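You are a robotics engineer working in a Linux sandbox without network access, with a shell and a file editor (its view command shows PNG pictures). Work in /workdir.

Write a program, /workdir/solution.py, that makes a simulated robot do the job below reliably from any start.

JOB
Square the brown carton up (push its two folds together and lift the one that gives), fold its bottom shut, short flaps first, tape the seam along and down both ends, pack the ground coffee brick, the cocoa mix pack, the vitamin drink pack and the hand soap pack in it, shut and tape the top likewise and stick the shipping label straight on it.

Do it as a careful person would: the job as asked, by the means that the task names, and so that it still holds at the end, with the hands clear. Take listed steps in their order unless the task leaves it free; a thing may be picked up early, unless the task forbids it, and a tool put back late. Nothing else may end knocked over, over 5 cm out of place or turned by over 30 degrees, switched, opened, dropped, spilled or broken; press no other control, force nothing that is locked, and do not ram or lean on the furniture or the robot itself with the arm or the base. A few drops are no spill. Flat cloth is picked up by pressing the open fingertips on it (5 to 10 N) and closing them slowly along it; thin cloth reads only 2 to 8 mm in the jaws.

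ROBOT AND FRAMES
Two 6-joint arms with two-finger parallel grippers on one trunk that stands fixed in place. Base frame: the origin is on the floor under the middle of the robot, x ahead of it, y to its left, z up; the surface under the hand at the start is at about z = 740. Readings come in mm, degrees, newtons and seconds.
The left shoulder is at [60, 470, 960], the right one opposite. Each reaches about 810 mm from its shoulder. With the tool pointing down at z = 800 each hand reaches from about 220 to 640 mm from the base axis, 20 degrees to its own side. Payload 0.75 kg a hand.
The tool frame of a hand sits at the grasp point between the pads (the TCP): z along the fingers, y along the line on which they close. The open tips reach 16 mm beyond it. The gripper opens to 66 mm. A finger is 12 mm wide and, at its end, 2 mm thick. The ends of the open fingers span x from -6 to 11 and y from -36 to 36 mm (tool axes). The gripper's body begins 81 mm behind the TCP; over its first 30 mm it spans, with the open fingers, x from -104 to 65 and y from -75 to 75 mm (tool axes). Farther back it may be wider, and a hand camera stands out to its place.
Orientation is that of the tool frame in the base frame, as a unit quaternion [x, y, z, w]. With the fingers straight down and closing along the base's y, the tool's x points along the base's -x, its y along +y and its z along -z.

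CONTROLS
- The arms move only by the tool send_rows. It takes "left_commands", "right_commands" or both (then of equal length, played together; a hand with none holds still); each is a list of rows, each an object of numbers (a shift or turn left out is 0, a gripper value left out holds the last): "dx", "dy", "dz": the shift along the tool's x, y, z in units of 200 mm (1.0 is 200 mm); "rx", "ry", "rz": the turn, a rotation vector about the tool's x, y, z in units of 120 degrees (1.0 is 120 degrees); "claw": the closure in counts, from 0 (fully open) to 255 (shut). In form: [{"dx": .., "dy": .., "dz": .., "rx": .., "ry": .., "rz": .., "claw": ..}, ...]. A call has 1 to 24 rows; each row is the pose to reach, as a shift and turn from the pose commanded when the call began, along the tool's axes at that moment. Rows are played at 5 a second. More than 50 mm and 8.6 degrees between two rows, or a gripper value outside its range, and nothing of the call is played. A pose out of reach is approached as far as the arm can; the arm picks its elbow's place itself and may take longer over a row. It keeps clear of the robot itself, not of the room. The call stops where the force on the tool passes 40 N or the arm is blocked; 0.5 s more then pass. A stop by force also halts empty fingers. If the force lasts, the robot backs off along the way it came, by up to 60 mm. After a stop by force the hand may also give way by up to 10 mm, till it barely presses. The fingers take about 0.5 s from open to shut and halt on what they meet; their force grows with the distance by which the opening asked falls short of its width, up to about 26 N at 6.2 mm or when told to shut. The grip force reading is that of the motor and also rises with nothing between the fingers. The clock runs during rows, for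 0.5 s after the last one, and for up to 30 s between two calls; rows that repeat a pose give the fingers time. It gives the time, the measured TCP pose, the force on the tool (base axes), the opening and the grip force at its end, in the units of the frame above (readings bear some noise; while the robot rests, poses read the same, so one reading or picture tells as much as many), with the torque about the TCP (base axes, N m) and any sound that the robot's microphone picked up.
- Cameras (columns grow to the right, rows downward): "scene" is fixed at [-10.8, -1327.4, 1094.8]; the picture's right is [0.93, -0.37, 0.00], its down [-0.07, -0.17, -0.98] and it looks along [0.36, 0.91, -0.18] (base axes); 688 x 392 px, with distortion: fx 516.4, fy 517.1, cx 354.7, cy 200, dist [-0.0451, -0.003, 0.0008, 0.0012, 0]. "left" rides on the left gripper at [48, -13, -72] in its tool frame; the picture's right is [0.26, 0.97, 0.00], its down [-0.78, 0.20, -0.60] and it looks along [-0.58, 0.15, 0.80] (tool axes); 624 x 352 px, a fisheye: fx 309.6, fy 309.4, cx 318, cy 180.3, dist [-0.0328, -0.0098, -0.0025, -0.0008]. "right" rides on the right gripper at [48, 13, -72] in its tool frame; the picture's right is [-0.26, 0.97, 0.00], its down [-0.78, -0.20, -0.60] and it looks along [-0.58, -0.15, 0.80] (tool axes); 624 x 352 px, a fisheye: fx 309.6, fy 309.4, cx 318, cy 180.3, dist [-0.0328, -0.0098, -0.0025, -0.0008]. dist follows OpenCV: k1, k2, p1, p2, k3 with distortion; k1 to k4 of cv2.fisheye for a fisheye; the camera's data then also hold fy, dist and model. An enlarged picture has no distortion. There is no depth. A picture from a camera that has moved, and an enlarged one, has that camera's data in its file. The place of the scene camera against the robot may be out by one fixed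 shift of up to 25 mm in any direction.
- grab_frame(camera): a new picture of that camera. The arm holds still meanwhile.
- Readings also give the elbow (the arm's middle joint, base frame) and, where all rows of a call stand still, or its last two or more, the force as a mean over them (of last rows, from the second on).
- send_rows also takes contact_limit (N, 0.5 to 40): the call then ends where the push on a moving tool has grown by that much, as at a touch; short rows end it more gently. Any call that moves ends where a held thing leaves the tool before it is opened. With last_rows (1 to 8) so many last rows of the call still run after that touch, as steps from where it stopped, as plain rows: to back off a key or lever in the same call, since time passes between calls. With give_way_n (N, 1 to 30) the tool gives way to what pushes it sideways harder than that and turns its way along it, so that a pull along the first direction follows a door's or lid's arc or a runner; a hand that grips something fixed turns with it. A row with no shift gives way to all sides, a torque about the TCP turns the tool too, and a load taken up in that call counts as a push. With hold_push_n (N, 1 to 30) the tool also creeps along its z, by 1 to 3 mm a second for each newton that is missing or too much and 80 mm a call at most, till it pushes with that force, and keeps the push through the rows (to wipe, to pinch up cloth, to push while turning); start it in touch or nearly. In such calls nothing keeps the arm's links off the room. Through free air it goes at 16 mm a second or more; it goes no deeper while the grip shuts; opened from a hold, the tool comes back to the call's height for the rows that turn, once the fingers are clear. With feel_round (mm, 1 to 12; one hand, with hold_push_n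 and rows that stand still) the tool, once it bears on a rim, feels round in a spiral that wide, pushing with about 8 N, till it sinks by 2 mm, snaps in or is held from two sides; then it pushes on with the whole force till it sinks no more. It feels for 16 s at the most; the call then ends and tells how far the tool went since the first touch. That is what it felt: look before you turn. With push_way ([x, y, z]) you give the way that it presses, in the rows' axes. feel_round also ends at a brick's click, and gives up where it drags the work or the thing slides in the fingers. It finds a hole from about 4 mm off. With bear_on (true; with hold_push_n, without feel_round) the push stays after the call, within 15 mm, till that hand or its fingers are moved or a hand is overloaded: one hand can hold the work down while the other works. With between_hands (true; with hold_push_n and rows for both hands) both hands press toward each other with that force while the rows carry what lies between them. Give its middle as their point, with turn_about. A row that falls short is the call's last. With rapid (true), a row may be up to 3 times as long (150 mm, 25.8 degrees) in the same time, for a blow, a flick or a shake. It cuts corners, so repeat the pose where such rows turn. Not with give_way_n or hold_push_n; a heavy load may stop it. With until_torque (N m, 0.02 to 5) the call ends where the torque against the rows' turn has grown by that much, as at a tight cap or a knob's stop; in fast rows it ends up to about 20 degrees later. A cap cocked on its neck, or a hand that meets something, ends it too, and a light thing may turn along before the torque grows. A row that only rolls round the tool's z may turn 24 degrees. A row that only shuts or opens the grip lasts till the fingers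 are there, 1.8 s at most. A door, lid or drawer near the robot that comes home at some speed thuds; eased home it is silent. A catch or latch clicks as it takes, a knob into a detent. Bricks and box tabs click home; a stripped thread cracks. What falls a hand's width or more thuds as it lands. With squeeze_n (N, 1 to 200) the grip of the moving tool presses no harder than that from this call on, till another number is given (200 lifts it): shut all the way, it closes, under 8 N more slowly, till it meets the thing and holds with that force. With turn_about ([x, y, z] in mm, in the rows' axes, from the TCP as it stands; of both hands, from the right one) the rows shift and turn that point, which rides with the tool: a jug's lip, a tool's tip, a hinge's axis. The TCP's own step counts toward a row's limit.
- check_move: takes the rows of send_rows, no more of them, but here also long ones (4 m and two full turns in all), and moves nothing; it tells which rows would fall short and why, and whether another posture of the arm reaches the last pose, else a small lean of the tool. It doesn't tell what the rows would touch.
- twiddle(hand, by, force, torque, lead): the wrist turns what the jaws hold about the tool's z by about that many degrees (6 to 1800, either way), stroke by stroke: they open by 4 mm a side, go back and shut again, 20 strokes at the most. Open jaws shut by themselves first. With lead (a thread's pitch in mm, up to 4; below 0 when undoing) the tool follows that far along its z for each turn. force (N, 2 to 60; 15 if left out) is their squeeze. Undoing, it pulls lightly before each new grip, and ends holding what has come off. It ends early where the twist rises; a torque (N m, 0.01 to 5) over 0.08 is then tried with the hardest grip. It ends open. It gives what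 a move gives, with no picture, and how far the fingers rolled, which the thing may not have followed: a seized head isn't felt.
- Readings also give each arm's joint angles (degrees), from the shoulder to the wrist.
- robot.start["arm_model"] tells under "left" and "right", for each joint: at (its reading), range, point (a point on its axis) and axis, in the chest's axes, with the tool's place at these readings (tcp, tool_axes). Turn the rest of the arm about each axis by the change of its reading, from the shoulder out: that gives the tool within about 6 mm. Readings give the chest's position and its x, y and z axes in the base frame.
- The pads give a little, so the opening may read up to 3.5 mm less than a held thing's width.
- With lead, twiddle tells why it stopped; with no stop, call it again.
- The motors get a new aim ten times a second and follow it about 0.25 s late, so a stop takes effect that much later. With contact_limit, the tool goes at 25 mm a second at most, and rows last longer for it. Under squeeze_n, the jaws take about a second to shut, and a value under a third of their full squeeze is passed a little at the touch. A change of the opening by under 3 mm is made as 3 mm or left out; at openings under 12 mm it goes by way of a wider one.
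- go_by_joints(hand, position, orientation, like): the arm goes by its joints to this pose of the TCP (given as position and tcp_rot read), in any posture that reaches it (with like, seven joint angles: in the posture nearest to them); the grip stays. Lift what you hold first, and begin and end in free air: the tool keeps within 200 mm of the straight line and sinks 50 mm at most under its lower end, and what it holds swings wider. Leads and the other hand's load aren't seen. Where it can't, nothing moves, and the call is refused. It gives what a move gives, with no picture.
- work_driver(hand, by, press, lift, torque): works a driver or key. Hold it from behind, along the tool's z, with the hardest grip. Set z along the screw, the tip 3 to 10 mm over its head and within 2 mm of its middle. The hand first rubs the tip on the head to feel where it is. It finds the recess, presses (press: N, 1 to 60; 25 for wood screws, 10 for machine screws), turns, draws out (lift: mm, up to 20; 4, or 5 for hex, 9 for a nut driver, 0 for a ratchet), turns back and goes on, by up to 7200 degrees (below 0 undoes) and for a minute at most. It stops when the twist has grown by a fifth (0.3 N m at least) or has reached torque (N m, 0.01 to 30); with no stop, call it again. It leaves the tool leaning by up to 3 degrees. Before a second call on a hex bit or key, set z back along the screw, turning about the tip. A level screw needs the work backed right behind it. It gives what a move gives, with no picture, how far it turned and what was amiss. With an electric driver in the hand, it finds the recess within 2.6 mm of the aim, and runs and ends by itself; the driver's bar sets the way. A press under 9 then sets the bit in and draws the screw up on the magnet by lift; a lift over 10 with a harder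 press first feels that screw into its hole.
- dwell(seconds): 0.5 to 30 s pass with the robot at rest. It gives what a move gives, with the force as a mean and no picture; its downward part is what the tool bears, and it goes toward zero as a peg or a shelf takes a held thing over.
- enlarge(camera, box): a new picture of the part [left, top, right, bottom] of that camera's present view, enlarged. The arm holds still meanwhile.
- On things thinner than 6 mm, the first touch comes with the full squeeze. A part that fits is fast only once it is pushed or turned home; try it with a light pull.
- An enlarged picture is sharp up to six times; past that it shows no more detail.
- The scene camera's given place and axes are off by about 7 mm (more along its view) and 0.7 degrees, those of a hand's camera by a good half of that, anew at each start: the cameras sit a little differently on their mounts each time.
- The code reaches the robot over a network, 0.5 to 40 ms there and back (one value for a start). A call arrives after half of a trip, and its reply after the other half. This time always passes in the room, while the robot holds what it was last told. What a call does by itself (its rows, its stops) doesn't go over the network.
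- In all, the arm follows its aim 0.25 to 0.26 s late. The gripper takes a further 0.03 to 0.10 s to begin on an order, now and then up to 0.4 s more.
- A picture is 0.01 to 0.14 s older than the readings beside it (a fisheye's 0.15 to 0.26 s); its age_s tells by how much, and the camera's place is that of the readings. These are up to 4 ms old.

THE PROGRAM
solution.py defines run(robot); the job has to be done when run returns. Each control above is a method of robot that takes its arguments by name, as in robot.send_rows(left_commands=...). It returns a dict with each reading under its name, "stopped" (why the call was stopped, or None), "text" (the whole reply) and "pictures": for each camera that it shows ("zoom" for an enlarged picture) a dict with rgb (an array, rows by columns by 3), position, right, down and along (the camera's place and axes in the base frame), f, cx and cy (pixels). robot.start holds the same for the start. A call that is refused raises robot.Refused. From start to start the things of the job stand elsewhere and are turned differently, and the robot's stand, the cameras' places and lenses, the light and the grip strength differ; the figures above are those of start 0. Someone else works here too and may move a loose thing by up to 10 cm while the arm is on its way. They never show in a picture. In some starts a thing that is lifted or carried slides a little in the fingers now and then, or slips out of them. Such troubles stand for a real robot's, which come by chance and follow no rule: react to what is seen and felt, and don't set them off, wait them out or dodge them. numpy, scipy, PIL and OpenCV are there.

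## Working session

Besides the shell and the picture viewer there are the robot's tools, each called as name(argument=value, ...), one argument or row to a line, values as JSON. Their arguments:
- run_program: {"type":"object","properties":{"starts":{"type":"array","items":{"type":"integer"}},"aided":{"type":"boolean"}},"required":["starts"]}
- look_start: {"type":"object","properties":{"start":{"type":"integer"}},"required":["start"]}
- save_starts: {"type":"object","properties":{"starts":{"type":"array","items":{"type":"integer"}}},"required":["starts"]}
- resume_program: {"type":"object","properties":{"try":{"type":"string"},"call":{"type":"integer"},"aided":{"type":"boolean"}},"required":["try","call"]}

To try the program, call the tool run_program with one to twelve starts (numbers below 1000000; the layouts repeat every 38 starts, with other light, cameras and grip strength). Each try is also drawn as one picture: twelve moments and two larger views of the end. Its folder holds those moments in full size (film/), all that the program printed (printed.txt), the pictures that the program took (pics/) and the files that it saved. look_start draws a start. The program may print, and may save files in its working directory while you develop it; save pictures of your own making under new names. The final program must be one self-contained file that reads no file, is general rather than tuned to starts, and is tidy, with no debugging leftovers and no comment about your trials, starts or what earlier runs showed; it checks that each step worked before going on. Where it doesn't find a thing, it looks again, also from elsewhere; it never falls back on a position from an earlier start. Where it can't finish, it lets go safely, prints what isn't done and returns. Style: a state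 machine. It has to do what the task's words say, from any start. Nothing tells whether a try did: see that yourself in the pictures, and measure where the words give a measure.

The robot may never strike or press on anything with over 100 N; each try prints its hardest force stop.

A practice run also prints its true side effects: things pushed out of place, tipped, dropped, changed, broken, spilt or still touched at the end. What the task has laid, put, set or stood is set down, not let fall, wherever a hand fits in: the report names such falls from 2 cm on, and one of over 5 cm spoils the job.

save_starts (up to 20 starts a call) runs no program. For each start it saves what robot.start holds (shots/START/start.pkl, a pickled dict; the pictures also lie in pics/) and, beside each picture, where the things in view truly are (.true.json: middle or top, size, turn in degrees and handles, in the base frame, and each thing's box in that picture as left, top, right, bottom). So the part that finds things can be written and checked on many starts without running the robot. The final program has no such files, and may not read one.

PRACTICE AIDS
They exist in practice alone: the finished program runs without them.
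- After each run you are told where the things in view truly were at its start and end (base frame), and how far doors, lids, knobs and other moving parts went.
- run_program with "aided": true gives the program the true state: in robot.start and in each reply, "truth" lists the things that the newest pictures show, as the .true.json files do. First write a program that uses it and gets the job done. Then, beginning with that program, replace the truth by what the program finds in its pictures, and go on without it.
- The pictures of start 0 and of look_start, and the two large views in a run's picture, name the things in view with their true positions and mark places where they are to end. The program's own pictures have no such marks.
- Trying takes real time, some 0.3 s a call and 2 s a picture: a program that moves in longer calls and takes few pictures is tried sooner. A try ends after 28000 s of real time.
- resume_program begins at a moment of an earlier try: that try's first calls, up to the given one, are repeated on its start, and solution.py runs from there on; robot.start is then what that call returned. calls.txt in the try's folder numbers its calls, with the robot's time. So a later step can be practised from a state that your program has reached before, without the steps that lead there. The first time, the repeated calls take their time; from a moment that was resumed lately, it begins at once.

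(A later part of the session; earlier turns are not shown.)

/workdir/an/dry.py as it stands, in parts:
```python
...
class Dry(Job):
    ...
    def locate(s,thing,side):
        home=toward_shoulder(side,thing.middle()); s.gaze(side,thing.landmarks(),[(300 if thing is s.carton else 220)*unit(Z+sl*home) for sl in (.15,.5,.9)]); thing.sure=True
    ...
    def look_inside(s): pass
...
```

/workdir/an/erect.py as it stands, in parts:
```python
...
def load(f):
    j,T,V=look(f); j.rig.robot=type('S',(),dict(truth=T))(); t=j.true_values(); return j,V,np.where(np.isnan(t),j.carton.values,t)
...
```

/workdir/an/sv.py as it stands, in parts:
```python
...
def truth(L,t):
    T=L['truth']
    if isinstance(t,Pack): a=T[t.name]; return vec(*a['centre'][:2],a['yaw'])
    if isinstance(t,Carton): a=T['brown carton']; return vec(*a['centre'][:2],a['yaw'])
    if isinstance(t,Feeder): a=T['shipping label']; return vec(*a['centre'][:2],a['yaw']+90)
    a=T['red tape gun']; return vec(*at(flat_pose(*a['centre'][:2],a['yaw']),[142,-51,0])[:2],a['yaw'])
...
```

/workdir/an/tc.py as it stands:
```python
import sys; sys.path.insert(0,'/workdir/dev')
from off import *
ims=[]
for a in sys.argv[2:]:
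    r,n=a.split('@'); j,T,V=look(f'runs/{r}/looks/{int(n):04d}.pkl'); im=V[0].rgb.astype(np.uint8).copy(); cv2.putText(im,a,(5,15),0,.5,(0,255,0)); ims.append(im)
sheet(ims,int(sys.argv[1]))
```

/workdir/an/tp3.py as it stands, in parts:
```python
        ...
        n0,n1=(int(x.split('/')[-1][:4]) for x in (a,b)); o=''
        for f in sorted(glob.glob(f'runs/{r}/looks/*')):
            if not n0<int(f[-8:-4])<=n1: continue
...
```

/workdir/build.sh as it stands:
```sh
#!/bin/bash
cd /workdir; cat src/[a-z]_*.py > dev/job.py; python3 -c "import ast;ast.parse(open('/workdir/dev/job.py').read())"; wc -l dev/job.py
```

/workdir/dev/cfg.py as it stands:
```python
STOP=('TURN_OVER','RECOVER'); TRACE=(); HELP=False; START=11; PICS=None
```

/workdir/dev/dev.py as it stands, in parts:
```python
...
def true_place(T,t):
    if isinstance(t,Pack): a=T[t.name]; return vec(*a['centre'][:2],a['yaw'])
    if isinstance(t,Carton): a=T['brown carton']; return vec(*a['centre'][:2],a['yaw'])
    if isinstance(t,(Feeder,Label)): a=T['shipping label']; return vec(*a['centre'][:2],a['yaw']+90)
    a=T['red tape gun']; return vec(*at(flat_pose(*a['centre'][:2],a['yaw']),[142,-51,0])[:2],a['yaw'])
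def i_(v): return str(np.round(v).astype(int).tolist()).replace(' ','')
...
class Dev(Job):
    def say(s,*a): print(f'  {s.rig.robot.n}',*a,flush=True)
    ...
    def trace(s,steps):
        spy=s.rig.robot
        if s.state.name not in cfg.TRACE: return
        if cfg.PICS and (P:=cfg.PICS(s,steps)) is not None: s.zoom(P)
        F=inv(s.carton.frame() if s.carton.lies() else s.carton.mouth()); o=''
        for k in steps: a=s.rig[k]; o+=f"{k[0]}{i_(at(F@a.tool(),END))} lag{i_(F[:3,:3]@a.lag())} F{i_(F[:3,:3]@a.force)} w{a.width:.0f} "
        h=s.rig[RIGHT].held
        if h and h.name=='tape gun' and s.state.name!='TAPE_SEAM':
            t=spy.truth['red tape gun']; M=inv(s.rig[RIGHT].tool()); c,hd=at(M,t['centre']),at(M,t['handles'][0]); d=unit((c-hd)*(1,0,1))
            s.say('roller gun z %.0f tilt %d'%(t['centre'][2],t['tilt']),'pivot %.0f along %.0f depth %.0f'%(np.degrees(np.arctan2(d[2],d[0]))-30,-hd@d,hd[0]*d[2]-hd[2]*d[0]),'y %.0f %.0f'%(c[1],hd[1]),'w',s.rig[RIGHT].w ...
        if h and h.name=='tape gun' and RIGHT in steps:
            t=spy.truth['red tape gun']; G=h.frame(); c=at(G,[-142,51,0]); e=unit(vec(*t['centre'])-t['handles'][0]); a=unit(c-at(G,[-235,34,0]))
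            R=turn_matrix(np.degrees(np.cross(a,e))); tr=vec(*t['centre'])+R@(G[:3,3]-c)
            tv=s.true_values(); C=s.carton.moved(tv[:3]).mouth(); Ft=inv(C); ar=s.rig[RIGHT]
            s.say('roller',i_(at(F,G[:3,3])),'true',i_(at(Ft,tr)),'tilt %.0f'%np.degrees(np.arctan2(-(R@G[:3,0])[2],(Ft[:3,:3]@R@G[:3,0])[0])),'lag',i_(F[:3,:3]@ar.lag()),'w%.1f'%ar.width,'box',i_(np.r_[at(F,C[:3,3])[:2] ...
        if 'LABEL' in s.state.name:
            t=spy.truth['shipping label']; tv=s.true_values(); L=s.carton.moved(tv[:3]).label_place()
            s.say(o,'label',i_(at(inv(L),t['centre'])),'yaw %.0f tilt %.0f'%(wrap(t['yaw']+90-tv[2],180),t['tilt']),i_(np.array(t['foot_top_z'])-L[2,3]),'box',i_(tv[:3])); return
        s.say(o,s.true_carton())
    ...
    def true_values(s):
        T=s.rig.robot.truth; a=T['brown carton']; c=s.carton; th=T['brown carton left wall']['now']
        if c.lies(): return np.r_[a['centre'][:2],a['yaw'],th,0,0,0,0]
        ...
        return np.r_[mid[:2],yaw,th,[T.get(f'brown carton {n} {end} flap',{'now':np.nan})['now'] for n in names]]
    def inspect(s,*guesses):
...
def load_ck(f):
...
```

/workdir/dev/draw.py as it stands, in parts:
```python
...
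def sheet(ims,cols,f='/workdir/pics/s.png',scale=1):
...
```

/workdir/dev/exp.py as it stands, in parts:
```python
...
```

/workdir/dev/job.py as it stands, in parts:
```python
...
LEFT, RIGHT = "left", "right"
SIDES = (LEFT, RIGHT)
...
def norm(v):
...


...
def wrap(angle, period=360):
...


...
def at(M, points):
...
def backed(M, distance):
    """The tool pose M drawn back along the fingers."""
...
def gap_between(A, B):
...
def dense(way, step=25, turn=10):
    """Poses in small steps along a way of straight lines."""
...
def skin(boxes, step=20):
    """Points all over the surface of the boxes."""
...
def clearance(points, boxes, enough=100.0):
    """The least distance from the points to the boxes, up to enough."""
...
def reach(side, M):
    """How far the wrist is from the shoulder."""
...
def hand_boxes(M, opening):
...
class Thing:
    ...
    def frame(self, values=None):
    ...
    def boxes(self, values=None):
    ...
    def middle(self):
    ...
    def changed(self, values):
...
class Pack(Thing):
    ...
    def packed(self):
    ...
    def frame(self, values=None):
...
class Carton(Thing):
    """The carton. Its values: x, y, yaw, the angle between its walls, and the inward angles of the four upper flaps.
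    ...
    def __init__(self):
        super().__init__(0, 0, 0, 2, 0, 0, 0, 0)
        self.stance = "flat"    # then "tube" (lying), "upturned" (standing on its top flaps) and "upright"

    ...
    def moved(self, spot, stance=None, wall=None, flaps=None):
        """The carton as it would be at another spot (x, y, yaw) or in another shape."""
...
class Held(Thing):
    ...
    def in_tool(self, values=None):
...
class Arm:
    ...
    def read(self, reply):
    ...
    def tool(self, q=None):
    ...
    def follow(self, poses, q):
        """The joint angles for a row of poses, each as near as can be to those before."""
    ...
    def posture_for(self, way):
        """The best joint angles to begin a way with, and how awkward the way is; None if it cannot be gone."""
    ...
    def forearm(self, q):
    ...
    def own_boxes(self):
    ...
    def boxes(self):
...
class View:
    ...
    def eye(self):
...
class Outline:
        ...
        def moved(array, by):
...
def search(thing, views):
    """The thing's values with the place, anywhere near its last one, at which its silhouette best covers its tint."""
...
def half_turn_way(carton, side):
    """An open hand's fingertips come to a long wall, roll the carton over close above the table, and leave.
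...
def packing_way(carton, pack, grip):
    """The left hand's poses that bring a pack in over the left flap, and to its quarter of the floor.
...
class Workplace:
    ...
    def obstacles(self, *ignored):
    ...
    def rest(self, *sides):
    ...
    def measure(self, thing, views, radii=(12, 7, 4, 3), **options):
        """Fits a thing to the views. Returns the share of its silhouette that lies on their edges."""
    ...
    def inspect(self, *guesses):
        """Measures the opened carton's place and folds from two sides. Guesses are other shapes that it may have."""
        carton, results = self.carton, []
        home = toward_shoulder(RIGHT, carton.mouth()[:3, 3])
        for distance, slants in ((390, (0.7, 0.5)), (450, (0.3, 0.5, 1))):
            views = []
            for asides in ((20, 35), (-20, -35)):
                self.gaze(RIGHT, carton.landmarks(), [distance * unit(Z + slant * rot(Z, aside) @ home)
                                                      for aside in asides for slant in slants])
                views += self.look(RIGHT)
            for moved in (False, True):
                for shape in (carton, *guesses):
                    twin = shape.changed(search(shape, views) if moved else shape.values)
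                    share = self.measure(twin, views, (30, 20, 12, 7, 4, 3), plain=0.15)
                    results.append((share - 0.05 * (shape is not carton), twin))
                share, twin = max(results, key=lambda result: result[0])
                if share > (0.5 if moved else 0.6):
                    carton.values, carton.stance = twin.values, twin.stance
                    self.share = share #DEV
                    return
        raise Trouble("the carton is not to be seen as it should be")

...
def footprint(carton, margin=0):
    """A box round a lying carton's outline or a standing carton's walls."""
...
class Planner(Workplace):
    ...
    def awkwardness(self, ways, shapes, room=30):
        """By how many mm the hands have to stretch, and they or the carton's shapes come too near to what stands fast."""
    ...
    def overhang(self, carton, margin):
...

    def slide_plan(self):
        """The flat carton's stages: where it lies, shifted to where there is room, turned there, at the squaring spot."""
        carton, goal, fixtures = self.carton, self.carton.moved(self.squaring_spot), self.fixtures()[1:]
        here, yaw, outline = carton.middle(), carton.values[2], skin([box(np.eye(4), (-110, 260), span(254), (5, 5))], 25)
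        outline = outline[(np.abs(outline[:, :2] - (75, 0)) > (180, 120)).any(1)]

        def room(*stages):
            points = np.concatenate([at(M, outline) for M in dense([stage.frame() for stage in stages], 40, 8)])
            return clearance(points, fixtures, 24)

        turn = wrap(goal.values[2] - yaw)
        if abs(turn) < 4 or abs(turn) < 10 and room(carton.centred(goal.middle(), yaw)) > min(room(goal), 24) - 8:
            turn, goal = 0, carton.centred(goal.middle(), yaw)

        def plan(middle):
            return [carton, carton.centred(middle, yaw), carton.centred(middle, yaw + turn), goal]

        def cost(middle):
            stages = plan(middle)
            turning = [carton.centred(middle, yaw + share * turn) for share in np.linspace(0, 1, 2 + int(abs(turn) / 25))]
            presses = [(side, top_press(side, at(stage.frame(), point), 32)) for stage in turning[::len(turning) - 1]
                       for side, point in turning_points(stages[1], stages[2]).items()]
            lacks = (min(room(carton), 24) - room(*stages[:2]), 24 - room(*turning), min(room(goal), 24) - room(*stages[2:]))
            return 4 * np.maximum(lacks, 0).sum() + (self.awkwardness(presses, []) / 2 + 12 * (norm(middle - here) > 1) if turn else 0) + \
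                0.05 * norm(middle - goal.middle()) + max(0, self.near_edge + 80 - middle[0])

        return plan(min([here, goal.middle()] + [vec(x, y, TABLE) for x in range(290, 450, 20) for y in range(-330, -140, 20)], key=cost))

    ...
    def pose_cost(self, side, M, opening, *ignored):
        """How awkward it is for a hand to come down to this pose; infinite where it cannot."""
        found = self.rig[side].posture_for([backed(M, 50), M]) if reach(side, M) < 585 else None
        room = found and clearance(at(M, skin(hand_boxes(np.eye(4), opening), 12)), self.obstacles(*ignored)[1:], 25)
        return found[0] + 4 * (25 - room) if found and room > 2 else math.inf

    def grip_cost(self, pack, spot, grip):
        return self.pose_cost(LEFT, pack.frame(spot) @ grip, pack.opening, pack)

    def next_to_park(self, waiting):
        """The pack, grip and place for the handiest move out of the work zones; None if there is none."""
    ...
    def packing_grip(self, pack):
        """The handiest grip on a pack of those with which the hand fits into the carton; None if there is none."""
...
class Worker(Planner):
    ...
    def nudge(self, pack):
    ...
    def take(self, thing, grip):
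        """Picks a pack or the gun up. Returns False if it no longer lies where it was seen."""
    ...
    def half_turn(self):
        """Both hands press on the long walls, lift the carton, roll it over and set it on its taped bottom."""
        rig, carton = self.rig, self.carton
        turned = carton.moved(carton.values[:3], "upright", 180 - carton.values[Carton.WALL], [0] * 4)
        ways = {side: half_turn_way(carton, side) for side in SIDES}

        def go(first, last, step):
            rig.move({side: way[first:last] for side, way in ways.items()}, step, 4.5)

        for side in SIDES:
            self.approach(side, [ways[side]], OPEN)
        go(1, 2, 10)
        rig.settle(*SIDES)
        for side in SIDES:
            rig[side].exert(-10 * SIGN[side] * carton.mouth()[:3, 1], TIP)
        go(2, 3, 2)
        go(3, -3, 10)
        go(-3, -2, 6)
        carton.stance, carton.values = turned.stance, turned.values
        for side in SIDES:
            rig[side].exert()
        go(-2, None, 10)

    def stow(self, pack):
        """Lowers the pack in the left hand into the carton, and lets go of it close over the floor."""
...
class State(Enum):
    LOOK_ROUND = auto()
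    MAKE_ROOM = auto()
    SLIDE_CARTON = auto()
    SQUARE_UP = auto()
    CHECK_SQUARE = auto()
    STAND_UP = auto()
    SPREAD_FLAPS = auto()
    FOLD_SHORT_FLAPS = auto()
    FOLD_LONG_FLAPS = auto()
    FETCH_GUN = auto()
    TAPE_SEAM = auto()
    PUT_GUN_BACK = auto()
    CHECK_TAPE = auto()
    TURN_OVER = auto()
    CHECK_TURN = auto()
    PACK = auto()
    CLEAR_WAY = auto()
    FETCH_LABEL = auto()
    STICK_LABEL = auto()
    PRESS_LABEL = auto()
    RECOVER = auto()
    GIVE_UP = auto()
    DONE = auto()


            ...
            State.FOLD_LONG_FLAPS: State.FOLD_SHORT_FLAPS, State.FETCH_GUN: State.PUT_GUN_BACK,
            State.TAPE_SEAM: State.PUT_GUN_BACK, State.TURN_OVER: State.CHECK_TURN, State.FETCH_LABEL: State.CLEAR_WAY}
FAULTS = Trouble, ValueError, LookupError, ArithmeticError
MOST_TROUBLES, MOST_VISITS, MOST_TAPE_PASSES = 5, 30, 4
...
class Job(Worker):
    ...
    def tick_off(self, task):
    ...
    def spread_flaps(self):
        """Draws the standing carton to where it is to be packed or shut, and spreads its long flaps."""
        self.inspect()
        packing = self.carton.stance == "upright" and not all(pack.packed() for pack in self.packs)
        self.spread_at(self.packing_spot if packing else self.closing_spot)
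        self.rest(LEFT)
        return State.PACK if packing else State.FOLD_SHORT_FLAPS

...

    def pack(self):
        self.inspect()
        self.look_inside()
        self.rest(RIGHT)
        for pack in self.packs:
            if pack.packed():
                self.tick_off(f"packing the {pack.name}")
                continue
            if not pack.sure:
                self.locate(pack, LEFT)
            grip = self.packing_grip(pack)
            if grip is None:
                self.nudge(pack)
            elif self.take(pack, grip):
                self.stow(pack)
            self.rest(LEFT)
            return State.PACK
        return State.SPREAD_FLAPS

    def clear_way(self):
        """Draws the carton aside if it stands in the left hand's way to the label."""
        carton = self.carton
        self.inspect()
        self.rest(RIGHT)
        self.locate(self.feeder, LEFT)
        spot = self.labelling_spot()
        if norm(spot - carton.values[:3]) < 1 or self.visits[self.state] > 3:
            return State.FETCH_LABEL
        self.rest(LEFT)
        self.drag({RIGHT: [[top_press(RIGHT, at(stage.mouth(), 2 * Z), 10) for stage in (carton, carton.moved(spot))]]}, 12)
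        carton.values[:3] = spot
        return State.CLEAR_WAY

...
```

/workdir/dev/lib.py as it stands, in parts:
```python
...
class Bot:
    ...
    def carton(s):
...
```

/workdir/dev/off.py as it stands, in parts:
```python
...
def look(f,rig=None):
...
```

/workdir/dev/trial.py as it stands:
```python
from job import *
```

```bash
cd /workdir; sed -n '377,388p' runs/096_start2/calls.txt | tr '\n' ';'; cat > an/t3.py <<'P'
import sys; sys.path.insert(0,'/workdir/dev')
from off import *
j,T=dev.load_ck(glob.glob('runs/096_start2/ck/0377*')[0]); c=j.carton
print(i_(c.values),'feeder',i_(j.feeder.values),i_(true_place(T,j.feeder)),'spot',j.closing_spot,'edge',j.near_edge)
ways={s:half_turn_way(c,s) for s in SIDES}
grip=inv(ways[LEFT][2])
P=skin(c.boxes(),20)
for i,M in enumerate(ways[LEFT]):
    Q=at(M@grip,P); H=[at(ways[s][i],skin(hand_boxes(np.eye(4),OPEN),15)) for s in SIDES]
    print(i,'carton-feeder %d platform %d table %d'%(clearance(Q,j.feeder.boxes()),clearance(Q,FURNITURE[1:]),Q[:,2].min()-TABLE),'hands',[int(clearance(h,j.obstacles(c))) for h in H])
k,T=dev.load_ck(glob.glob('runs/096_start2/ck/0387*')[0]); print(T['brown carton']['centre'],T['brown carton']['tilt'],[ (i_(k.rig[s].tool()[:3,3]),i_(k.rig[s].force)) for s in SIDES], [i_(ways[LEFT][i][:3,3]) for i in (-5,-4,-3,-2,-1)])
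print([int(gap_between(k.rig[LEFT].tool(),M)[1]) for M in ways[LEFT]])
P
python3 an/t3.py; python3 an/tc.py 2 096_start2@398 096_start2@401
```

```text
377 674.6 s grab_frame;378 680.5 s send_rows;379 683.6 s send_rows;380 689.3 s send_rows;381 693.4 s send_rows;382 694.7 s send_rows;383 695.5 s send_rows;384 696.6 s send_rows;385 702.0 s send_rows;386 707.3 s send_rows;387 708.6 s send_rows;388 709.7 s send_rows;[358,-101,-7,87,90,90,90,90] feeder [536,-40,-6] [540,-42,-5] spot [360. -95. -18.] edge 184.0
0 carton-feeder 2 platform 54 table 30 hands [51, 51]
1 carton-feeder 0 platform 50 table 0 hands [23, 21]
2 carton-feeder 0 platform 50 table 0 hands [23, 21]
3 carton-feeder 2 platform 50 table 30 hands [53, 51]
4 carton-feeder 22 platform 28 table 31 hands [82, 81]
5 carton-feeder 41 platform 73 table 31 hands [92, 86]
6 carton-feeder 33 platform 90 table 29 hands [84, 78]
7 carton-feeder 24 platform 82 table 27 hands [81, 75]
8 carton-feeder 48 platform 56 table 27 hands [75, 76]
9 carton-feeder 61 platform 39 table 17 hands [87, 84]
10 carton-feeder 49 platform 54 table 1 hands [92, 87]
11 carton-feeder 9 platform 58 table -11 hands [77, 81]
12 carton-feeder 2 platform 56 table -19 hands [48, 42]
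13 carton-feeder 2 platform 55 table -47 hands [20, 14]
14 carton-feeder 1 platform 57 table -44 hands [23, 17]
15 carton-feeder 1 platform 62 table 0 hands [68, 62]
[362.0, -29.0, 824.0] 91 [('[369,-8,846]', '[2,-1,-2]'), ('[344,-198,832]', '[0,0,-2]')] ['[368,-7,877]', '[370,-7,842]', '[370,-7,814]', '[372,8,817]', '[375,38,862]']
[176, 176, 176, 176, 157, 137, 117, 97, 77, 57, 37, 17, 3, 3, 3, 3]
```

View /workdir/pics/s.png

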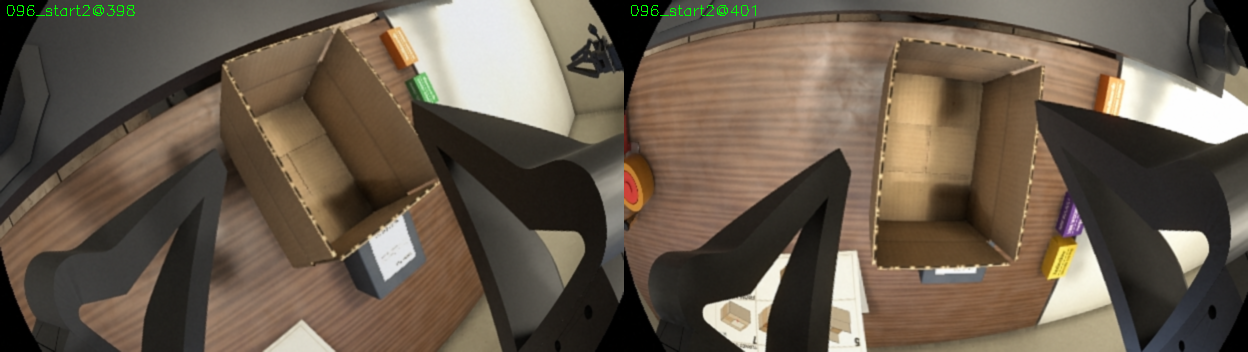

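```bash
cd /workdir; cat > an/t4.py <<'P'
import sys; sys.path.insert(0,'/workdir/dev')
from off import *
j,T,V=look('runs/096_start2/looks/0398.pkl'); V+=look('runs/096_start2/looks/0401.pkl',j.rig)[2]; c=j.carton
print(c.stance,i_(c.values),T['brown carton'])
for st,a in (('upright',0),('upturned',90)):
  for mv in (0,1):
    sh=c.moved(c.values[:3],st,flaps=[a]*4); tw=sh.changed(search(sh,V) if mv else sh.values); print(st,mv,round(Job.measure(j,tw,V,(30,20,12,7,4,3),plain=0.15),2),i_(tw.values))
P
python3 an/t4.py; grep -h " insp " runs/09[126]_*/out.txt | awk '{print $3}' | sort | uniq -c | awk '{printf "%s:%s ",$2,$1}'
```

```text
upturned [358,-101,-7,87,90,90,90,90] {'name': 'brown carton', 'centre': [362.0, -29.0, 824.0], 'size': [220.0, 101.0, 4.0], 'yaw': -6.0, 'tilt': 91, 'foot_top_z': [742.0, 906.0]}
upright 0 0.46 [345,-98,-5,92,0,-17,-12,-4]
upright 1 0.43 [352,-98,-5,91,7,6,-14,-4]
upturned 0 0.24 [345,-98,-5,92,90,90,90,90]
upturned 1 0.3 [330,-97,-4,85,90,90,90,90]
0.46:1 0.52:1 0.55:1 0.57:2 0.58:1 0.59:2 0.60:1 0.61:6 0.62:5 0.63:5 0.64:2 0.65:7 0.66:8 0.67:5 0.68:7 0.69:4 0.70:12 0.71:12 0.72:14 0.73:8 0.74:14 0.75:20 0.76:17 0.77:15 0.78:23 0.79:16 0.80:19 0.81:25 0.82:14 0.83:16 0.84:11 0.85:8 0.86:6 0.87:3 0.88:1 0.89:3 0.90:1 0.91:3 
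```

```bash
cd /workdir; python3 - <<'P'
import sys; sys.path.insert(0,'an'); from sub import *
sub('g','''    def slide_plan(self''','''    def turning_spot(self):
        """Where the carton is rolled over: near where it stands, with room round it."""
        def cost(carton):
            clamps = [(side, half_turn_way(carton, side)[i]) for side in SIDES for i in (2, -3)]
            return self.awkwardness(clamps, [footprint(carton)], 35) + 3 * self.overhang(carton, -15) + \\
                0.2 * norm(carton.values[:3] - self.carton.values[:3])

        steps = itertools.product((-45, -30, -15, 0, 15), (-30, -15, 0, 15, 30), [0])
        return min((self.carton.moved(self.carton.values[:3] + step) for step in steps), key=cost).values[:3]

    def slide_plan(self''')
sub('h','''        turned = carton.moved(carton.values[:3], "upright", 180 - carton.values[Carton.WALL], [0] * 4)
        ways = {side: half_turn_way(carton, side) for side in SIDES}
''','''        spot = self.turning_spot()
        turned = carton.moved(spot, "upright", 180 - carton.values[Carton.WALL], [0] * 4)
        ways = {side: half_turn_way(carton, side)[:4] + half_turn_way(carton.moved(spot), side)[3:] for side in SIDES}
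''')
sub('f','''        for distance, slants in ((390, (0.7, 0.5)), (450, (0.3, 0.5, 1))):''','''        for distance, slants, enough in ((390, (0.7, 0.5), 0.5), (450, (0.3, 0.5, 1), 0.42)):''')
sub('f','if share > (0.5 if moved else 0.6):','if share > (enough if moved else 0.6):')
P
./build.sh; cat >> an/t3.py <<'P'
print(j.turning_spot())
P
python3 an/t3.py | tail -1;  cut -c1-150 runs/096_start10/out.txt | sed -n '/^6[2-9][0-9] t=/,$p' | head -40
```

```text
2650 dev/job.py
[ 327.9 -101.4   -7.1]
627 t=1097 TURN_OVER
640 t=1140 CHECK_TURN
  646 insp 0.84 uprig [356,-84,-19,92,-1,-1,-2,-1] err [0,-2,-1,0,-1,-1,-1,-2] 
646 t=1148 SPREAD_FLAPS
  652 insp 0.81 uprig [356,-84,-19,92,-1,-1,-2,-1] err [0,-2,-1,-1,-1,-1,-1,-2] 
664 t=1180 PACK
  670 insp 0.75 uprig [349,33,-10,92,-3,-4,-30,-36] err [1,-3,0,-1,-3,-4,2,-4] 
   inside [0. 0. 0. 0.]
  677 see ground 62/64 [320,239,150] by [-1,1,1] err[3,-3,-1]
  686 see ground 51/52 [0,0,-2,0,0,0] by [0,0,-2,0,0,0] err[2,-4,0]
   ! 688 stopped in row 11 (left hand): the force on the tool passed its limit at 40 N (the readings are from after the stop); the commande
PACK: stopped in row 11 (left hand): the force on the tool passed its limit at 40 N (the readings are from after the stop); the commanded pose is now 
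688 t=1218 RECOVER
  698 see ground BAD 18/54 [2,-2,-3,1,1,0] by [1,-1,-1,1,1,0] err[4,-5,6]
705 t=1248 PACK
  711 insp 0.63 uprig [353,-48,-12,92,-2,-9,-33,-34] err [1,-3,0,0,-1,-9,0,-3] 
   inside [0. 0. 0. 0.]
  718 see ground 46/46 [320,239,150] by [-1,-1,0] err[4,-2,-1]
  721 see ground 59/59 [319,238,151] by [0,0,0] err[3,-3,0]
  733 see ground 49/50 [0,0,-3,0,0,0] by [0,0,-3,0,0,0] err[2,-4,0]
740 t=1302 PACK
  746 insp 0.61 uprig [353,-48,-12,92,-2,-21,-31,-35] err [0,-4,0,0,-1,-21,1,-4] 
   inside [1.1 0.  0.  0. ]
  753 see cocoa  41/46 [545,286,-179] by [-1,0,0] err[3,-4,0]
PACK: the left arm cannot reach [333. -17. 793.]
757 t=1323 RECOVER
  764 see cocoa  39/40 [-1,0,1,0,0,0] by [-1,0,1,0,0,0] err[5,-4,-2]
770 t=1337 PACK
  776 insp 0.61 uprig [353,-48,-12,92,-2,-22,-31,-35] err [1,-3,0,0,0,-22,1,-4] 
   inside [1.2 0.  0.  0. ]
  783 see cocoa  36/54 [544,286,-179] by [4,-1,1] err[4,-4,0]
  786 see cocoa  43/46 [543,286,-179] by [-1,0,0] err[3,-4,0]
PACK: the left arm cannot reach [337. -17. 794.]
791 t=1361 RECOVER
  797 see cocoa  38/40 [1,0,1,0,1,0] by [1,0,1,0,1,0] err[5,-4,-2]
805 t=1375 PACK
  811 insp 0.63 uprig [353,-48,-12,92,-2,-22,-31,-35] err [1,-3,0,0,-1,-22,1,-4] 
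   inside [1.2 0.  0.  0. ]
  818 see cocoa  39/54 [543,284,-180] by [4,-2,0] err[5,-5,-1]
  821 see cocoa  45/48 [542,284,-179] by [-1,0,0] err[4,-5,0]
```

```bash
cd /workdir; sed -n '677,690p' runs/096_start10/calls.txt | tr '\n' ';'; cat > an/t5.py <<'P'
import sys; sys.path.insert(0,'/workdir/dev')
from off import *
j,T,V=look('runs/096_start10/looks/0686.pkl'); a=j.rig[LEFT]; c=j.carton; h=a.held; print('q',i_(a.q))
way=packing_way(c,h.thing,inv(h.in_tool())); tr=a.follow(dense(way,12),a.goal_q)
for q in tr: print(i_(q),i_(at(inv(c.frame()),a.tool(q)[:3,3])),'reach',int(reach(LEFT,a.tool(q))),'hand',[int(clearance(skin(hand_boxes(a.tool(q),52),8),[b])) for b in c.boxes()[1::3]],'arm',[int(clearance(np.linspace(*a.forearm(q),20),[b])) for b in c.boxes()[1::3]])
k,T=dev.load_ck(glob.glob('runs/096_start10/ck/0688*')[0]); print(i_(k.rig[LEFT].q),i_(at(inv(c.frame()),k.rig[LEFT].tool()[:3,3])),k.rig[LEFT].force,T['brown carton']['centre'],T['ground coffee brick'])
P
python3 an/t5.py
```

```text
677 1196.5 s grab_frame;678 1197.6 s send_rows;679 1198.7 s send_rows;680 1200.4 s send_rows;681 1202.2 s send_rows;682 1207.7 s send_rows;683 1210.8 s send_rows;684 1211.5 s send_rows;685 1212.6 s dwell;686 1212.6 s grab_frame;687 1214.6 s send_rows;688 1217.6 s send_rows;689 1218.7 s send_rows;690 1221.5 s send_rows;q [56,28,70,-15,64,-129]
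[56,28,70,-15,64,-129] [54,9,232] reach 527 hand [59, 100, 83, 100] arm [100, 100, 100, 100]
[56,28,72,-14,62,-129] [54,7,221] reach 523 hand [52, 90, 76, 98] arm [100, 100, 100, 100]
[56,29,73,-14,60,-128] [54,4,210] reach 519 hand [46, 80, 70, 90] arm [100, 100, 100, 100]
[56,29,75,-14,57,-128] [54,2,199] reach 515 hand [42, 71, 65, 81] arm [100, 100, 100, 100]
[56,30,76,-14,55,-127] [54,0,188] reach 512 hand [42, 62, 61, 73] arm [100, 100, 100, 100]
[56,30,77,-13,53,-127] [54,-3,177] reach 508 hand [41, 54, 56, 65] arm [100, 100, 100, 100]
[56,31,78,-13,50,-126] [54,-5,166] reach 505 hand [41, 48, 52, 57] arm [100, 100, 100, 100]
[56,32,79,-13,48,-126] [54,-7,155] reach 502 hand [40, 44, 47, 49] arm [100, 100, 100, 100]
[56,33,80,-13,46,-126] [54,-10,144] reach 500 hand [40, 40, 42, 41] arm [100, 100, 100, 100]
[56,34,81,-12,43,-125] [54,-12,133] reach 497 hand [38, 35, 37, 33] arm [100, 100, 100, 100]
[56,35,82,-12,41,-125] [54,-14,123] reach 494 hand [29, 31, 32, 26] arm [100, 100, 100, 100]
[56,35,82,-11,38,-125] [54,-17,112] reach 492 hand [23, 27, 27, 22] arm [100, 100, 100, 100]
[56,36,83,-11,36,-125] [54,-19,102] reach 490 hand [21, 23, 22, 16] arm [100, 100, 100, 100]
[56,37,84,-10,34,-125] [54,-21,91] reach 488 hand [20, 21, 18, 13] arm [100, 100, 100, 100]
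[56,39,84,-9,31,-126] [54,-23,81] reach 486 hand [20, 20, 13, 5] arm [100, 100, 100, 100]
[56,40,84,-10,30,-125] [54,-24,69] reach 486 hand [19, 19, 8, 5] arm [100, 100, 100, 100]
[56,41,84,-10,29,-125] [54,-25,58] reach 487 hand [19, 18, 6, 1] arm [100, 100, 100, 100]
[55,36,83,-11,29,-126] [71,-36,123] [-1.3  0.8  5. ] [365.0, 28.0, 792.0] {'name': 'ground coffee brick', 'centre': [410.0, -18.0, 845.0], 'size': [100.0, 52.0, 40.0], 'yaw': 0.0, 'tilt': 39, 'foot_top_z': [794.0, 895.0]}
```

```bash
cd /workdir; python3 - <<'P'
s=open('dev/dev.py').read()
s=s.replace("""        if 'LABEL' in s.state.name:""","""        if s.state.name=='PACK':
            h=s.rig[LEFT].held
            if not h: return
            t=spy.truth[h.name]; tv=s.true_values(); C=s.carton.moved(tv[:3]).frame(); a=s.rig[LEFT]
            s.say('pack',i_(at(inv(s.carton.frame()),h.middle())),'true',i_(at(inv(C),t['centre'])),'tilt',t['tilt'],'yaw',int(wrap(t['yaw']-tv[2],180)),'lag',i_(a.lag()),'F',i_(a.force),'box',i_(tv)); return
        if 'LABEL' in s.state.name:""")
open('dev/dev.py','w').write(s)
P
echo "STOP=('PACK','RECOVER'); TRACE=('PACK',); HELP=False; START=10; PICS=None; FINE=4" > dev/cfg.py
```

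```text
(no output)
```

resume_program(
  try="096_start10",
  call=664,
  aided=true,
)

```text
start 10: the program ran to its end; ended at 1245 s after 57 calls; force stops 0; side effects: ground coffee brick was let fall 2 cm into its place; picture: runs/105_start10/film.png
truly, at the start (base frame, mm): ground coffee brick middle [343.0, -39.0, 760.0], turned 64.0 degrees; brown carton inside top [456.0, -205.0, 818.0], turned -92.0 degrees; cocoa mix pack middle [369.0, 133.0, 758.0], turned -84.0 degrees; vitamin drink pack middle [469.0, 3.0, 755.0], turned 89.0 degrees; hand soap pack middle [564.0, 131.0, 755.0], turned 123.0 degrees; shipping label middle [563.0, -12.0, 815.0], turned -85.0 degrees; brown carton left bottom flap middle [417.0, -169.0, 748.0], turned to 0.0 degrees (shut 90.0, open 0.0); brown carton front bottom flap middle [412.0, -204.0, 742.0], turned to 0.0 degrees (shut 90.0, open 0.0); brown carton back bottom flap middle [407.0, -354.0, 751.0], turned to 0.0 degrees (shut 90.0, open 0.0); brown carton left wall middle [502.0, -172.0, 748.0], turned to 2.0 degrees (shut 90.0, open 0.0); brown carton back wall middle [496.0, -357.0, 751.0], turned to 178.0 degrees (shut 90.0, open 0.0); brown carton left top flap middle [587.0, -175.0, 748.0], turned to 0.0 degrees (shut 90.0, open 0.0); brown carton front top flap middle [590.0, -210.0, 742.0], turned to 0.0 degrees (shut 90.0, open 0.0); brown carton back top flap middle [585.0, -360.0, 751.0], turned to 0.0 degrees (shut 90.0, open 0.0); label feeder middle [589.0, -10.0, 777.0], turned -85.0 degrees
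truly, at the end (base frame, mm): brown carton middle [346.0, 101.0, 793.0], turned -5.0 degrees; ground coffee brick middle [397.0, -4.0, 767.0], turned -9.0 degrees; brown carton inside top [339.0, 25.0, 748.0], turned -5.0 degrees; cocoa mix pack middle [542.0, 290.0, 758.0], turned 1.0 degrees; vitamin drink pack middle [499.0, 198.0, 755.0], turned -179.0 degrees; hand soap pack middle [407.0, 287.0, 755.0], turned -179.0 degrees; shipping label middle [563.0, -12.0, 815.0], turned -85.0 degrees; red tape gun middle [448.0, -548.0, 767.0], turned 156.0 degrees; brown carton front top flap middle [348.0, 121.0, 876.0], turned to -32.4 degrees (shut 90.0, open 0.0); brown carton back top flap middle [337.0, -72.0, 876.0], turned to -31.1 degrees (shut 90.0, open 0.0); brown carton right top flap middle [454.0, 15.0, 877.0], turned to -0.0 degrees (shut 90.0, open 0.0)
truly, parts that move: brown carton left bottom flap turns from 90 (shut) to 0 (open) degrees: 0 at the start, 0 to 90 on the way, 89.9 at the end; brown carton front bottom flap turns from 90 (shut) to 0 (open) degrees: 0 at the start, 0 to 90.3 on the way, 90.2 at the end; brown carton back bottom flap turns from 90 (shut) to 0 (open) degrees: 0 at the start, 0 to 90.3 on the way, 89.9 at the end; brown carton left wall turns from 90 (shut) to 0 (open) degrees: 2 at the start, 2 to 87.4 on the way, 87.4 at the end; brown carton back wall turns from 90 (shut) to 0 (open) degrees: 178 at the start, 92.6 to 178 on the way, 92.6 at the end; brown carton left top flap turns from 90 (shut) to 0 (open) degrees: 0 at the start, 0 to 0 on the way, 0 at the end; brown carton front top flap turns from 90 (shut) to 0 (open) degrees: 0 at the start, -46.1 to 0 on the way, -32.4 at the end; brown carton back top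 flap turns from 90 (shut) to 0 (open) degrees: 0 at the start, -31.6 to 0 on the way, -31.1 at the end
```

```bash
cd /workdir; cut -c1-150 $(ls -d runs/* | tail -1)/out.txt | tail -18
```

```text
  692 pack [-30,157,219] true [-18,181,221] tilt 12 yaw -56 lag [-60,168,3] F [-4,3,-2] box [341,13,-8,93,0,0,-32,-32]
  693 pack [-11,131,225] true [0,154,227] tilt 16 yaw -78 lag [-44,140,8] F [-4,4,-2] box [341,13,-8,93,0,0,-32,-32]
  694 pack [5,103,233] true [15,126,235] tilt 18 yaw 79 lag [-30,111,15] F [-3,4,-1] box [341,13,-8,93,0,0,-32,-32]
  695 pack [19,78,242] true [28,100,244] tilt 18 yaw 56 lag [-19,82,25] F [-3,5,-2] box [341,13,-8,93,0,0,-32,-32]
  696 pack [32,53,252] true [39,76,254] tilt 15 yaw 34 lag [-9,53,35] F [-4,6,-2] box [341,13,-8,93,0,0,-32,-32]
  697 pack [44,26,265] true [50,49,267] tilt 10 yaw 13 lag [-2,22,49] F [-4,4,-3] box [341,13,-8,93,0,0,-32,-32]
  698 pack [51,7,239] true [57,30,242] tilt 6 yaw -1 lag [1,0,24] F [0,-1,0] box [341,13,-8,93,0,0,-32,-32]
  699 pack [49,9,211] true [56,30,213] tilt 6 yaw -1 lag [0,1,-4] F [2,0,0] box [341,13,-8,93,0,0,-32,-32]
  700 pack [49,8,213] true [56,30,216] tilt 6 yaw -1 lag [-1,1,-2] F [-2,4,-2] box [341,13,-8,93,0,0,-32,-32]
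  701 pack [50,6,215] true [56,29,218] tilt 7 yaw -1 lag [0,-1,0] F [-3,5,-3] box [341,13,-8,93,0,0,-32,-32]
  703 see ground 52/52 [0,0,-3,0,0,0] by [0,0,-3,0,0,0] err[2,-4,0]
  704 pack [49,-6,170] true [57,16,169] tilt 10 yaw -1 lag [1,7,42] F [0,0,0] box [341,13,-8,93,0,0,-32,-32]
  705 pack [51,-15,132] true [58,7,132] tilt 13 yaw -1 lag [1,-2,4] F [0,-2,0] box [341,13,-8,93,0,0,-32,-32]
  706 pack [50,-14,128] true [58,8,128] tilt 13 yaw -1 lag [0,-1,1] F [1,0,1] box [341,13,-8,93,0,0,-32,-32]
  707 pack [51,-19,96] true [58,2,96] tilt 15 yaw -1 lag [3,10,55] F [0,0,1] box [341,13,-8,93,0,0,-32,-32]
  708 pack [51,-28,66] true [57,-10,67] tilt 18 yaw -1 lag [1,2,25] F [1,-2,2] box [342,16,-8,93,0,0,-33,-31]
  709 pack [51,-35,54] true [57,-17,55] tilt 19 yaw -1 lag [1,-4,13] F [-6,5,14] box [342,17,-8,93,0,0,-33,-31]
721 t=1245 PACK
```

```bash
cd /workdir; cut -c1-150 $(ls -d runs/* | tail -1)/out.txt | head -16;  cat > an/t6.py <<'P'
import sys; sys.path.insert(0,'/workdir/dev')
from off import *
for f in sorted(glob.glob('runs/105_start10/looks/*')):
    j,T,V=look(f); a=j.rig[LEFT]; print(f[-8:],T['brown carton']['centre'],T['brown carton']['yaw'],i_(a.q),i_(a.tool()[:3,3]),'room',int(clearance(skin(a.own_boxes(),10),j.carton.boxes())),int(clearance(skin(j.rig[RIGHT].own_boxes(),10),j.carton.boxes())))
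P
python3 an/t6.py
```

```text
1.6 from /workdir/runs/096_start10/ck/0664_PACK_t1180.pkl
664 t=1179 PACK
  671 insp 0.71 uprig [354,31,-10,92,-3,-5,-31,-35] err [1,-4,0,0,-3,-5,1,-4] 
   inside [0. 0. 0. 0.]
  684 see ground 63/65 [320,240,150] by [-1,1,1] err[3,-2,-1]
  688 pack [-67,200,55] true [-52,224,57] tilt 0 yaw -21 lag [1,0,-19] F [0,-1,-3] box [341,13,-8,93,0,0,-32,-32]
  689 pack [-68,200,73] true [-53,224,74] tilt 0 yaw -21 lag [0,1,-2] F [-1,1,-4] box [341,13,-8,93,0,0,-32,-32]
  690 pack [-64,196,182] true [-50,221,184] tilt 0 yaw -21 lag [-89,207,-33] F [0,0,-3] box [341,13,-8,93,0,0,-32,-32]
  691 pack [-51,183,214] true [-38,207,216] tilt 6 yaw -36 lag [-78,194,-1] F [-3,4,-2] box [341,13,-8,93,0,0,-32,-32]
  692 pack [-30,157,219] true [-18,181,221] tilt 12 yaw -56 lag [-60,168,3] F [-4,3,-2] box [341,13,-8,93,0,0,-32,-32]
  693 pack [-11,131,225] true [0,154,227] tilt 16 yaw -78 lag [-44,140,8] F [-4,4,-2] box [341,13,-8,93,0,0,-32,-32]
  694 pack [5,103,233] true [15,126,235] tilt 18 yaw 79 lag [-30,111,15] F [-3,4,-1] box [341,13,-8,93,0,0,-32,-32]
  695 pack [19,78,242] true [28,100,244] tilt 18 yaw 56 lag [-19,82,25] F [-3,5,-2] box [341,13,-8,93,0,0,-32,-32]
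  696 pack [32,53,252] true [39,76,254] tilt 15 yaw 34 lag [-9,53,35] F [-4,6,-2] box [341,13,-8,93,0,0,-32,-32]
  697 pack [44,26,265] true [50,49,267] tilt 10 yaw 13 lag [-2,22,49] F [-4,4,-3] box [341,13,-8,93,0,0,-32,-32]
  698 pack [51,7,239] true [57,30,242] tilt 6 yaw -1 lag [1,0,24] F [0,-1,0] box [341,13,-8,93,0,0,-32,-32]
0668.pkl [362.0, 111.0, 792.0] -10.0 [12,-1,88,0,88,12] [428,387,1077] room 100 100
0671.pkl [362.0, 111.0, 792.0] -10.0 [12,-1,88,0,88,12] [428,387,1078] room 100 100
0675.pkl [362.0, 111.0, 792.0] -10.0 [12,-1,88,0,88,12] [428,387,1079] room 100 100
0684.pkl [348.0, 89.0, 792.0] -8.0 [39,30,98,2,76,7] [335,231,823] room -1 100
0703.pkl [348.0, 89.0, 792.0] -8.0 [56,29,69,-14,65,-129] [408,30,973] room 62 100
```

```bash
cd /workdir; cat > an/t7.py <<'P'
import sys; sys.path.insert(0,'/workdir/dev')
from off import *
ims=[]
for r in sys.argv[1:]:
  for f in sorted(glob.glob(f'runs/{r}/looks/*')):
    j=pickle.loads(pickle.load(open(f,'rb'))[0])[0]
    if j.state.name!='PACK' or not j.rig[LEFT].held or j.rig[LEFT].tool()[2,3]<900: continue
    j,T,V=look(f); c=j.carton; j.rig.robot=type('S',(),dict(truth=T)); tv=j.true_values(); o=''
    for d in ((0,0,0),(15,-20,3),(-20,15,-4)):
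        tw=c.changed(c.values+np.r_[d,0,0,0,0,0]); tw.doubt=lambda: vec(40,40,20,0,0,0,0,0)
        sh=Job.measure(j,tw,V,(40,30,20,12,7,4,3),plain=0.5); o+=' %.2f %d'%(sh,j.support[1])+i_(tw.values[:3]-tv[:3])
    print(r,f[-8:-4],i_(c.values[:3]-tv[:3]),o); ims.append(V[0].rgb.astype(np.uint8)[::2,::2])
sheet(ims[:6],3)
P
python3 an/t7.py 105_start10 096_start3 096_start12 096_start9
```

```text
105_start10 0703 [13,19,-2]  0.62 84[3,-3,0] 0.46 81[27,-5,-1] 0.33 78[-8,20,-11]
096_start3 0417 [-1,-2,0]  0.38 74[1,-3,1] 0.46 81[47,-24,-13] 0.21 94[-18,13,-8]
096_start3 0449 [-1,-3,0]  0.44 57[-3,-2,-1] 0.36 58[5,-4,-2] 0.29 58[-10,-1,-2]
096_start3 0478 [-1,-3,0]  0.31 78[-9,-6,5] 0.32 78[-9,-6,5] 0.33 78[-9,-6,5]
096_start3 0507 [-1,-3,0]  0.75 67[-1,-2,0] 0.25 81[6,-2,0] 0.41 71[-23,1,-1]
096_start12 0444 [1,1,0]  0.79 58[1,1,0] 0.21 56[-2,-30,2] 0.17 83[-25,19,-12]
096_start12 0475 [1,0,0]  0.22 77[12,-5,1] 0.26 80[13,-4,1] 0.24 67[1,-3,0]
096_start12 0505 [1,0,0]  0.72 75[4,0,0] 0.75 75[4,0,0] 0.50 86[0,-3,2]
096_start12 0553 [1,0,0]  0.50 62[2,0,0] 0.39 67[5,-1,1] 0.24 66[-17,0,-3]
096_start9 0671 [-1,0,-1]  0.40 73[-8,2,1] 0.41 87[-7,-22,0] 0.21 87[-17,6,0]
096_start9 0699 [-1,0,-1]  0.25 65[10,-5,0] 0.31 70[11,-4,0] 0.52 62[1,-1,-1]
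096_start9 0730 [-1,1,-1]  0.75 71[-1,0,-1] 0.44 71[10,-6,-1] 0.76 71[-1,0,-1]
096_start9 0759 [-1,0,-1]  0.77 56[0,0,-1] 0.75 56[0,0,-1] 0.37 65[-35,12,-5]
```

View /workdir/pics/s.png

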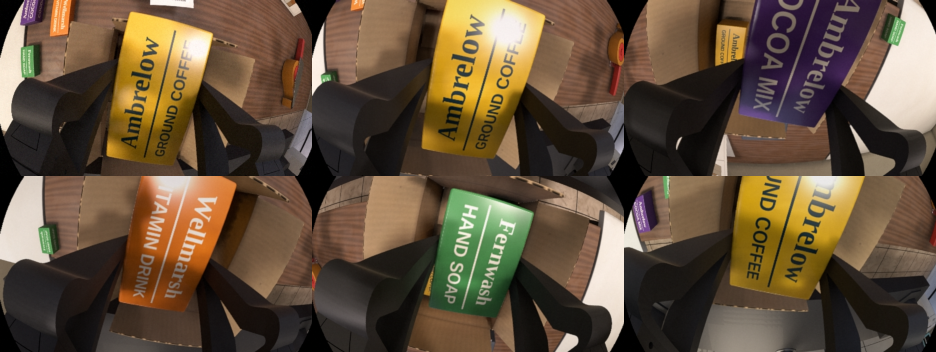

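```bash
cd /workdir; python3 - <<'P'
import sys; sys.path.insert(0,'an'); from sub import *
cut('g','        found = self.rig[side].posture_for([backed(M, 50), M]) if reach','    def grip_cost','''        found = self.rig[side].posture_for([backed(M, 50), M]) if reach(side, M) < 585 else None
        if not found:
            return math.inf
        hand, obstacles = skin(hand_boxes(np.eye(4), opening), 12), self.obstacles(*ignored)[1:]
        room = min(clearance(at(backed(M, back), hand), obstacles, 25) + back / 10 for back in (0, 25, 50))
        return found[0] + 4 * (25 - room) if room > 2 else math.inf

''')
cut('i','    def pack(self):','    def clear_way','''    def check_packs(self):
        self.inspect()
        self.look_inside()
        self.rest(RIGHT)
        for pack in self.packs:
            if pack.packed():
                self.tick_off(f"packing the {pack.name}")
        return State.SPREAD_FLAPS if all(pack.packed() for pack in self.packs) else State.FETCH_PACK

    def fetch_pack(self):
        pack = next(pack for pack in self.packs if not pack.packed())
        if not pack.sure:
            self.locate(pack, LEFT)
        grip = self.packing_grip(pack)
        if grip is None:
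            self.nudge(pack)
            self.rest(LEFT)
            return State.CHECK_PACKS
        return State.STOW_PACK if self.take(pack, grip) else State.FETCH_PACK

    def stow_pack(self):
        self.inspect()
        self.rest(RIGHT)
        self.stow(self.rig[LEFT].held.thing)
        self.rest(LEFT)
        return State.CHECK_PACKS

''')
sub('i','    PACK = auto()\n','    CHECK_PACKS = auto()\n    FETCH_PACK = auto()\n    STOW_PACK = auto()\n')
sub('i','return State.PACK if packing','return State.CHECK_PACKS if packing')
sub('i','''State.TURN_OVER: State.CHECK_TURN, State.FETCH_LABEL: State.CLEAR_WAY}''','''State.TURN_OVER: State.CHECK_TURN,
            State.FETCH_PACK: State.CHECK_PACKS, State.STOW_PACK: State.CHECK_PACKS, State.FETCH_LABEL: State.CLEAR_WAY}''')
P
sed -i "s/if s.state.name=='PACK':/if s.state.name=='STOW_PACK':/" dev/dev.py; ./build.sh; cut -c1-150 runs/096_start10/out.txt | sed -n '/^805 t=/,$p' | tail -12; grep -n PACK an/dry.py an/sum.py
```

```text
2664 dev/job.py
PACK: the left arm cannot reach [337. -18. 796.]
827 t=1401 RECOVER
  833 see cocoa  41/41 [0,0,1,0,1,1] by [0,0,1,0,1,1] err[6,-5,-2]
841 t=1415 PACK
  847 insp 0.60 uprig [353,-48,-12,92,-2,-21,-31,-35] err [1,-4,0,0,-1,-21,1,-4] 
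   inside [1.2 0.  0.  0. ]
  854 see cocoa  43/54 [541,284,-180] by [4,-2,0] err[5,-5,-1]
  857 see cocoa  43/46 [540,284,-180] by [-1,0,0] err[4,-5,-1]
PACK: the left arm cannot reach [337. -18. 795.]
862 t=1440 GIVE_UP
  868 see cocoa  39/39 [1,0,2,0,-4,-1] by [1,0,2,0,-4,-1] err[5,-4,-2]
Not done: taping the bottom, packing the cocoa mix pack, packing the vitamin drink pack, packing the hand soap pack, taping the top, sticking the labe
an/dry.py:41:    c=Counter(j.seq); out=f"{f.split('/')[1]} cpu{time.time()-t:.0f} t{j.rig.rows/5:.0f} sq{i_(j.squaring_spot)} cl{i_(j.closing_spot)} pk{i_(j.packing_spot)} room{c['MAKE_ROOM']} slide{c['SLIDE_CARTON']} pack{c['PACK']} way{c['CLEAR_WAY']} "
an/sum.py:22:    print('==',d.split('/')[-1],'calls',seq[-1][1],'t',seq[-1][2],' '.join(f'{k[:9].lower()}{v}' for k,v in c.items() if k in('MAKE_ROOM','SLIDE_CARTON','SQUARE_UP','TAPE_SEAM','PACK','RECOVER','FOLD_SHORT_FLAPS','CLEAR_WAY','TURN_OVER')))
```

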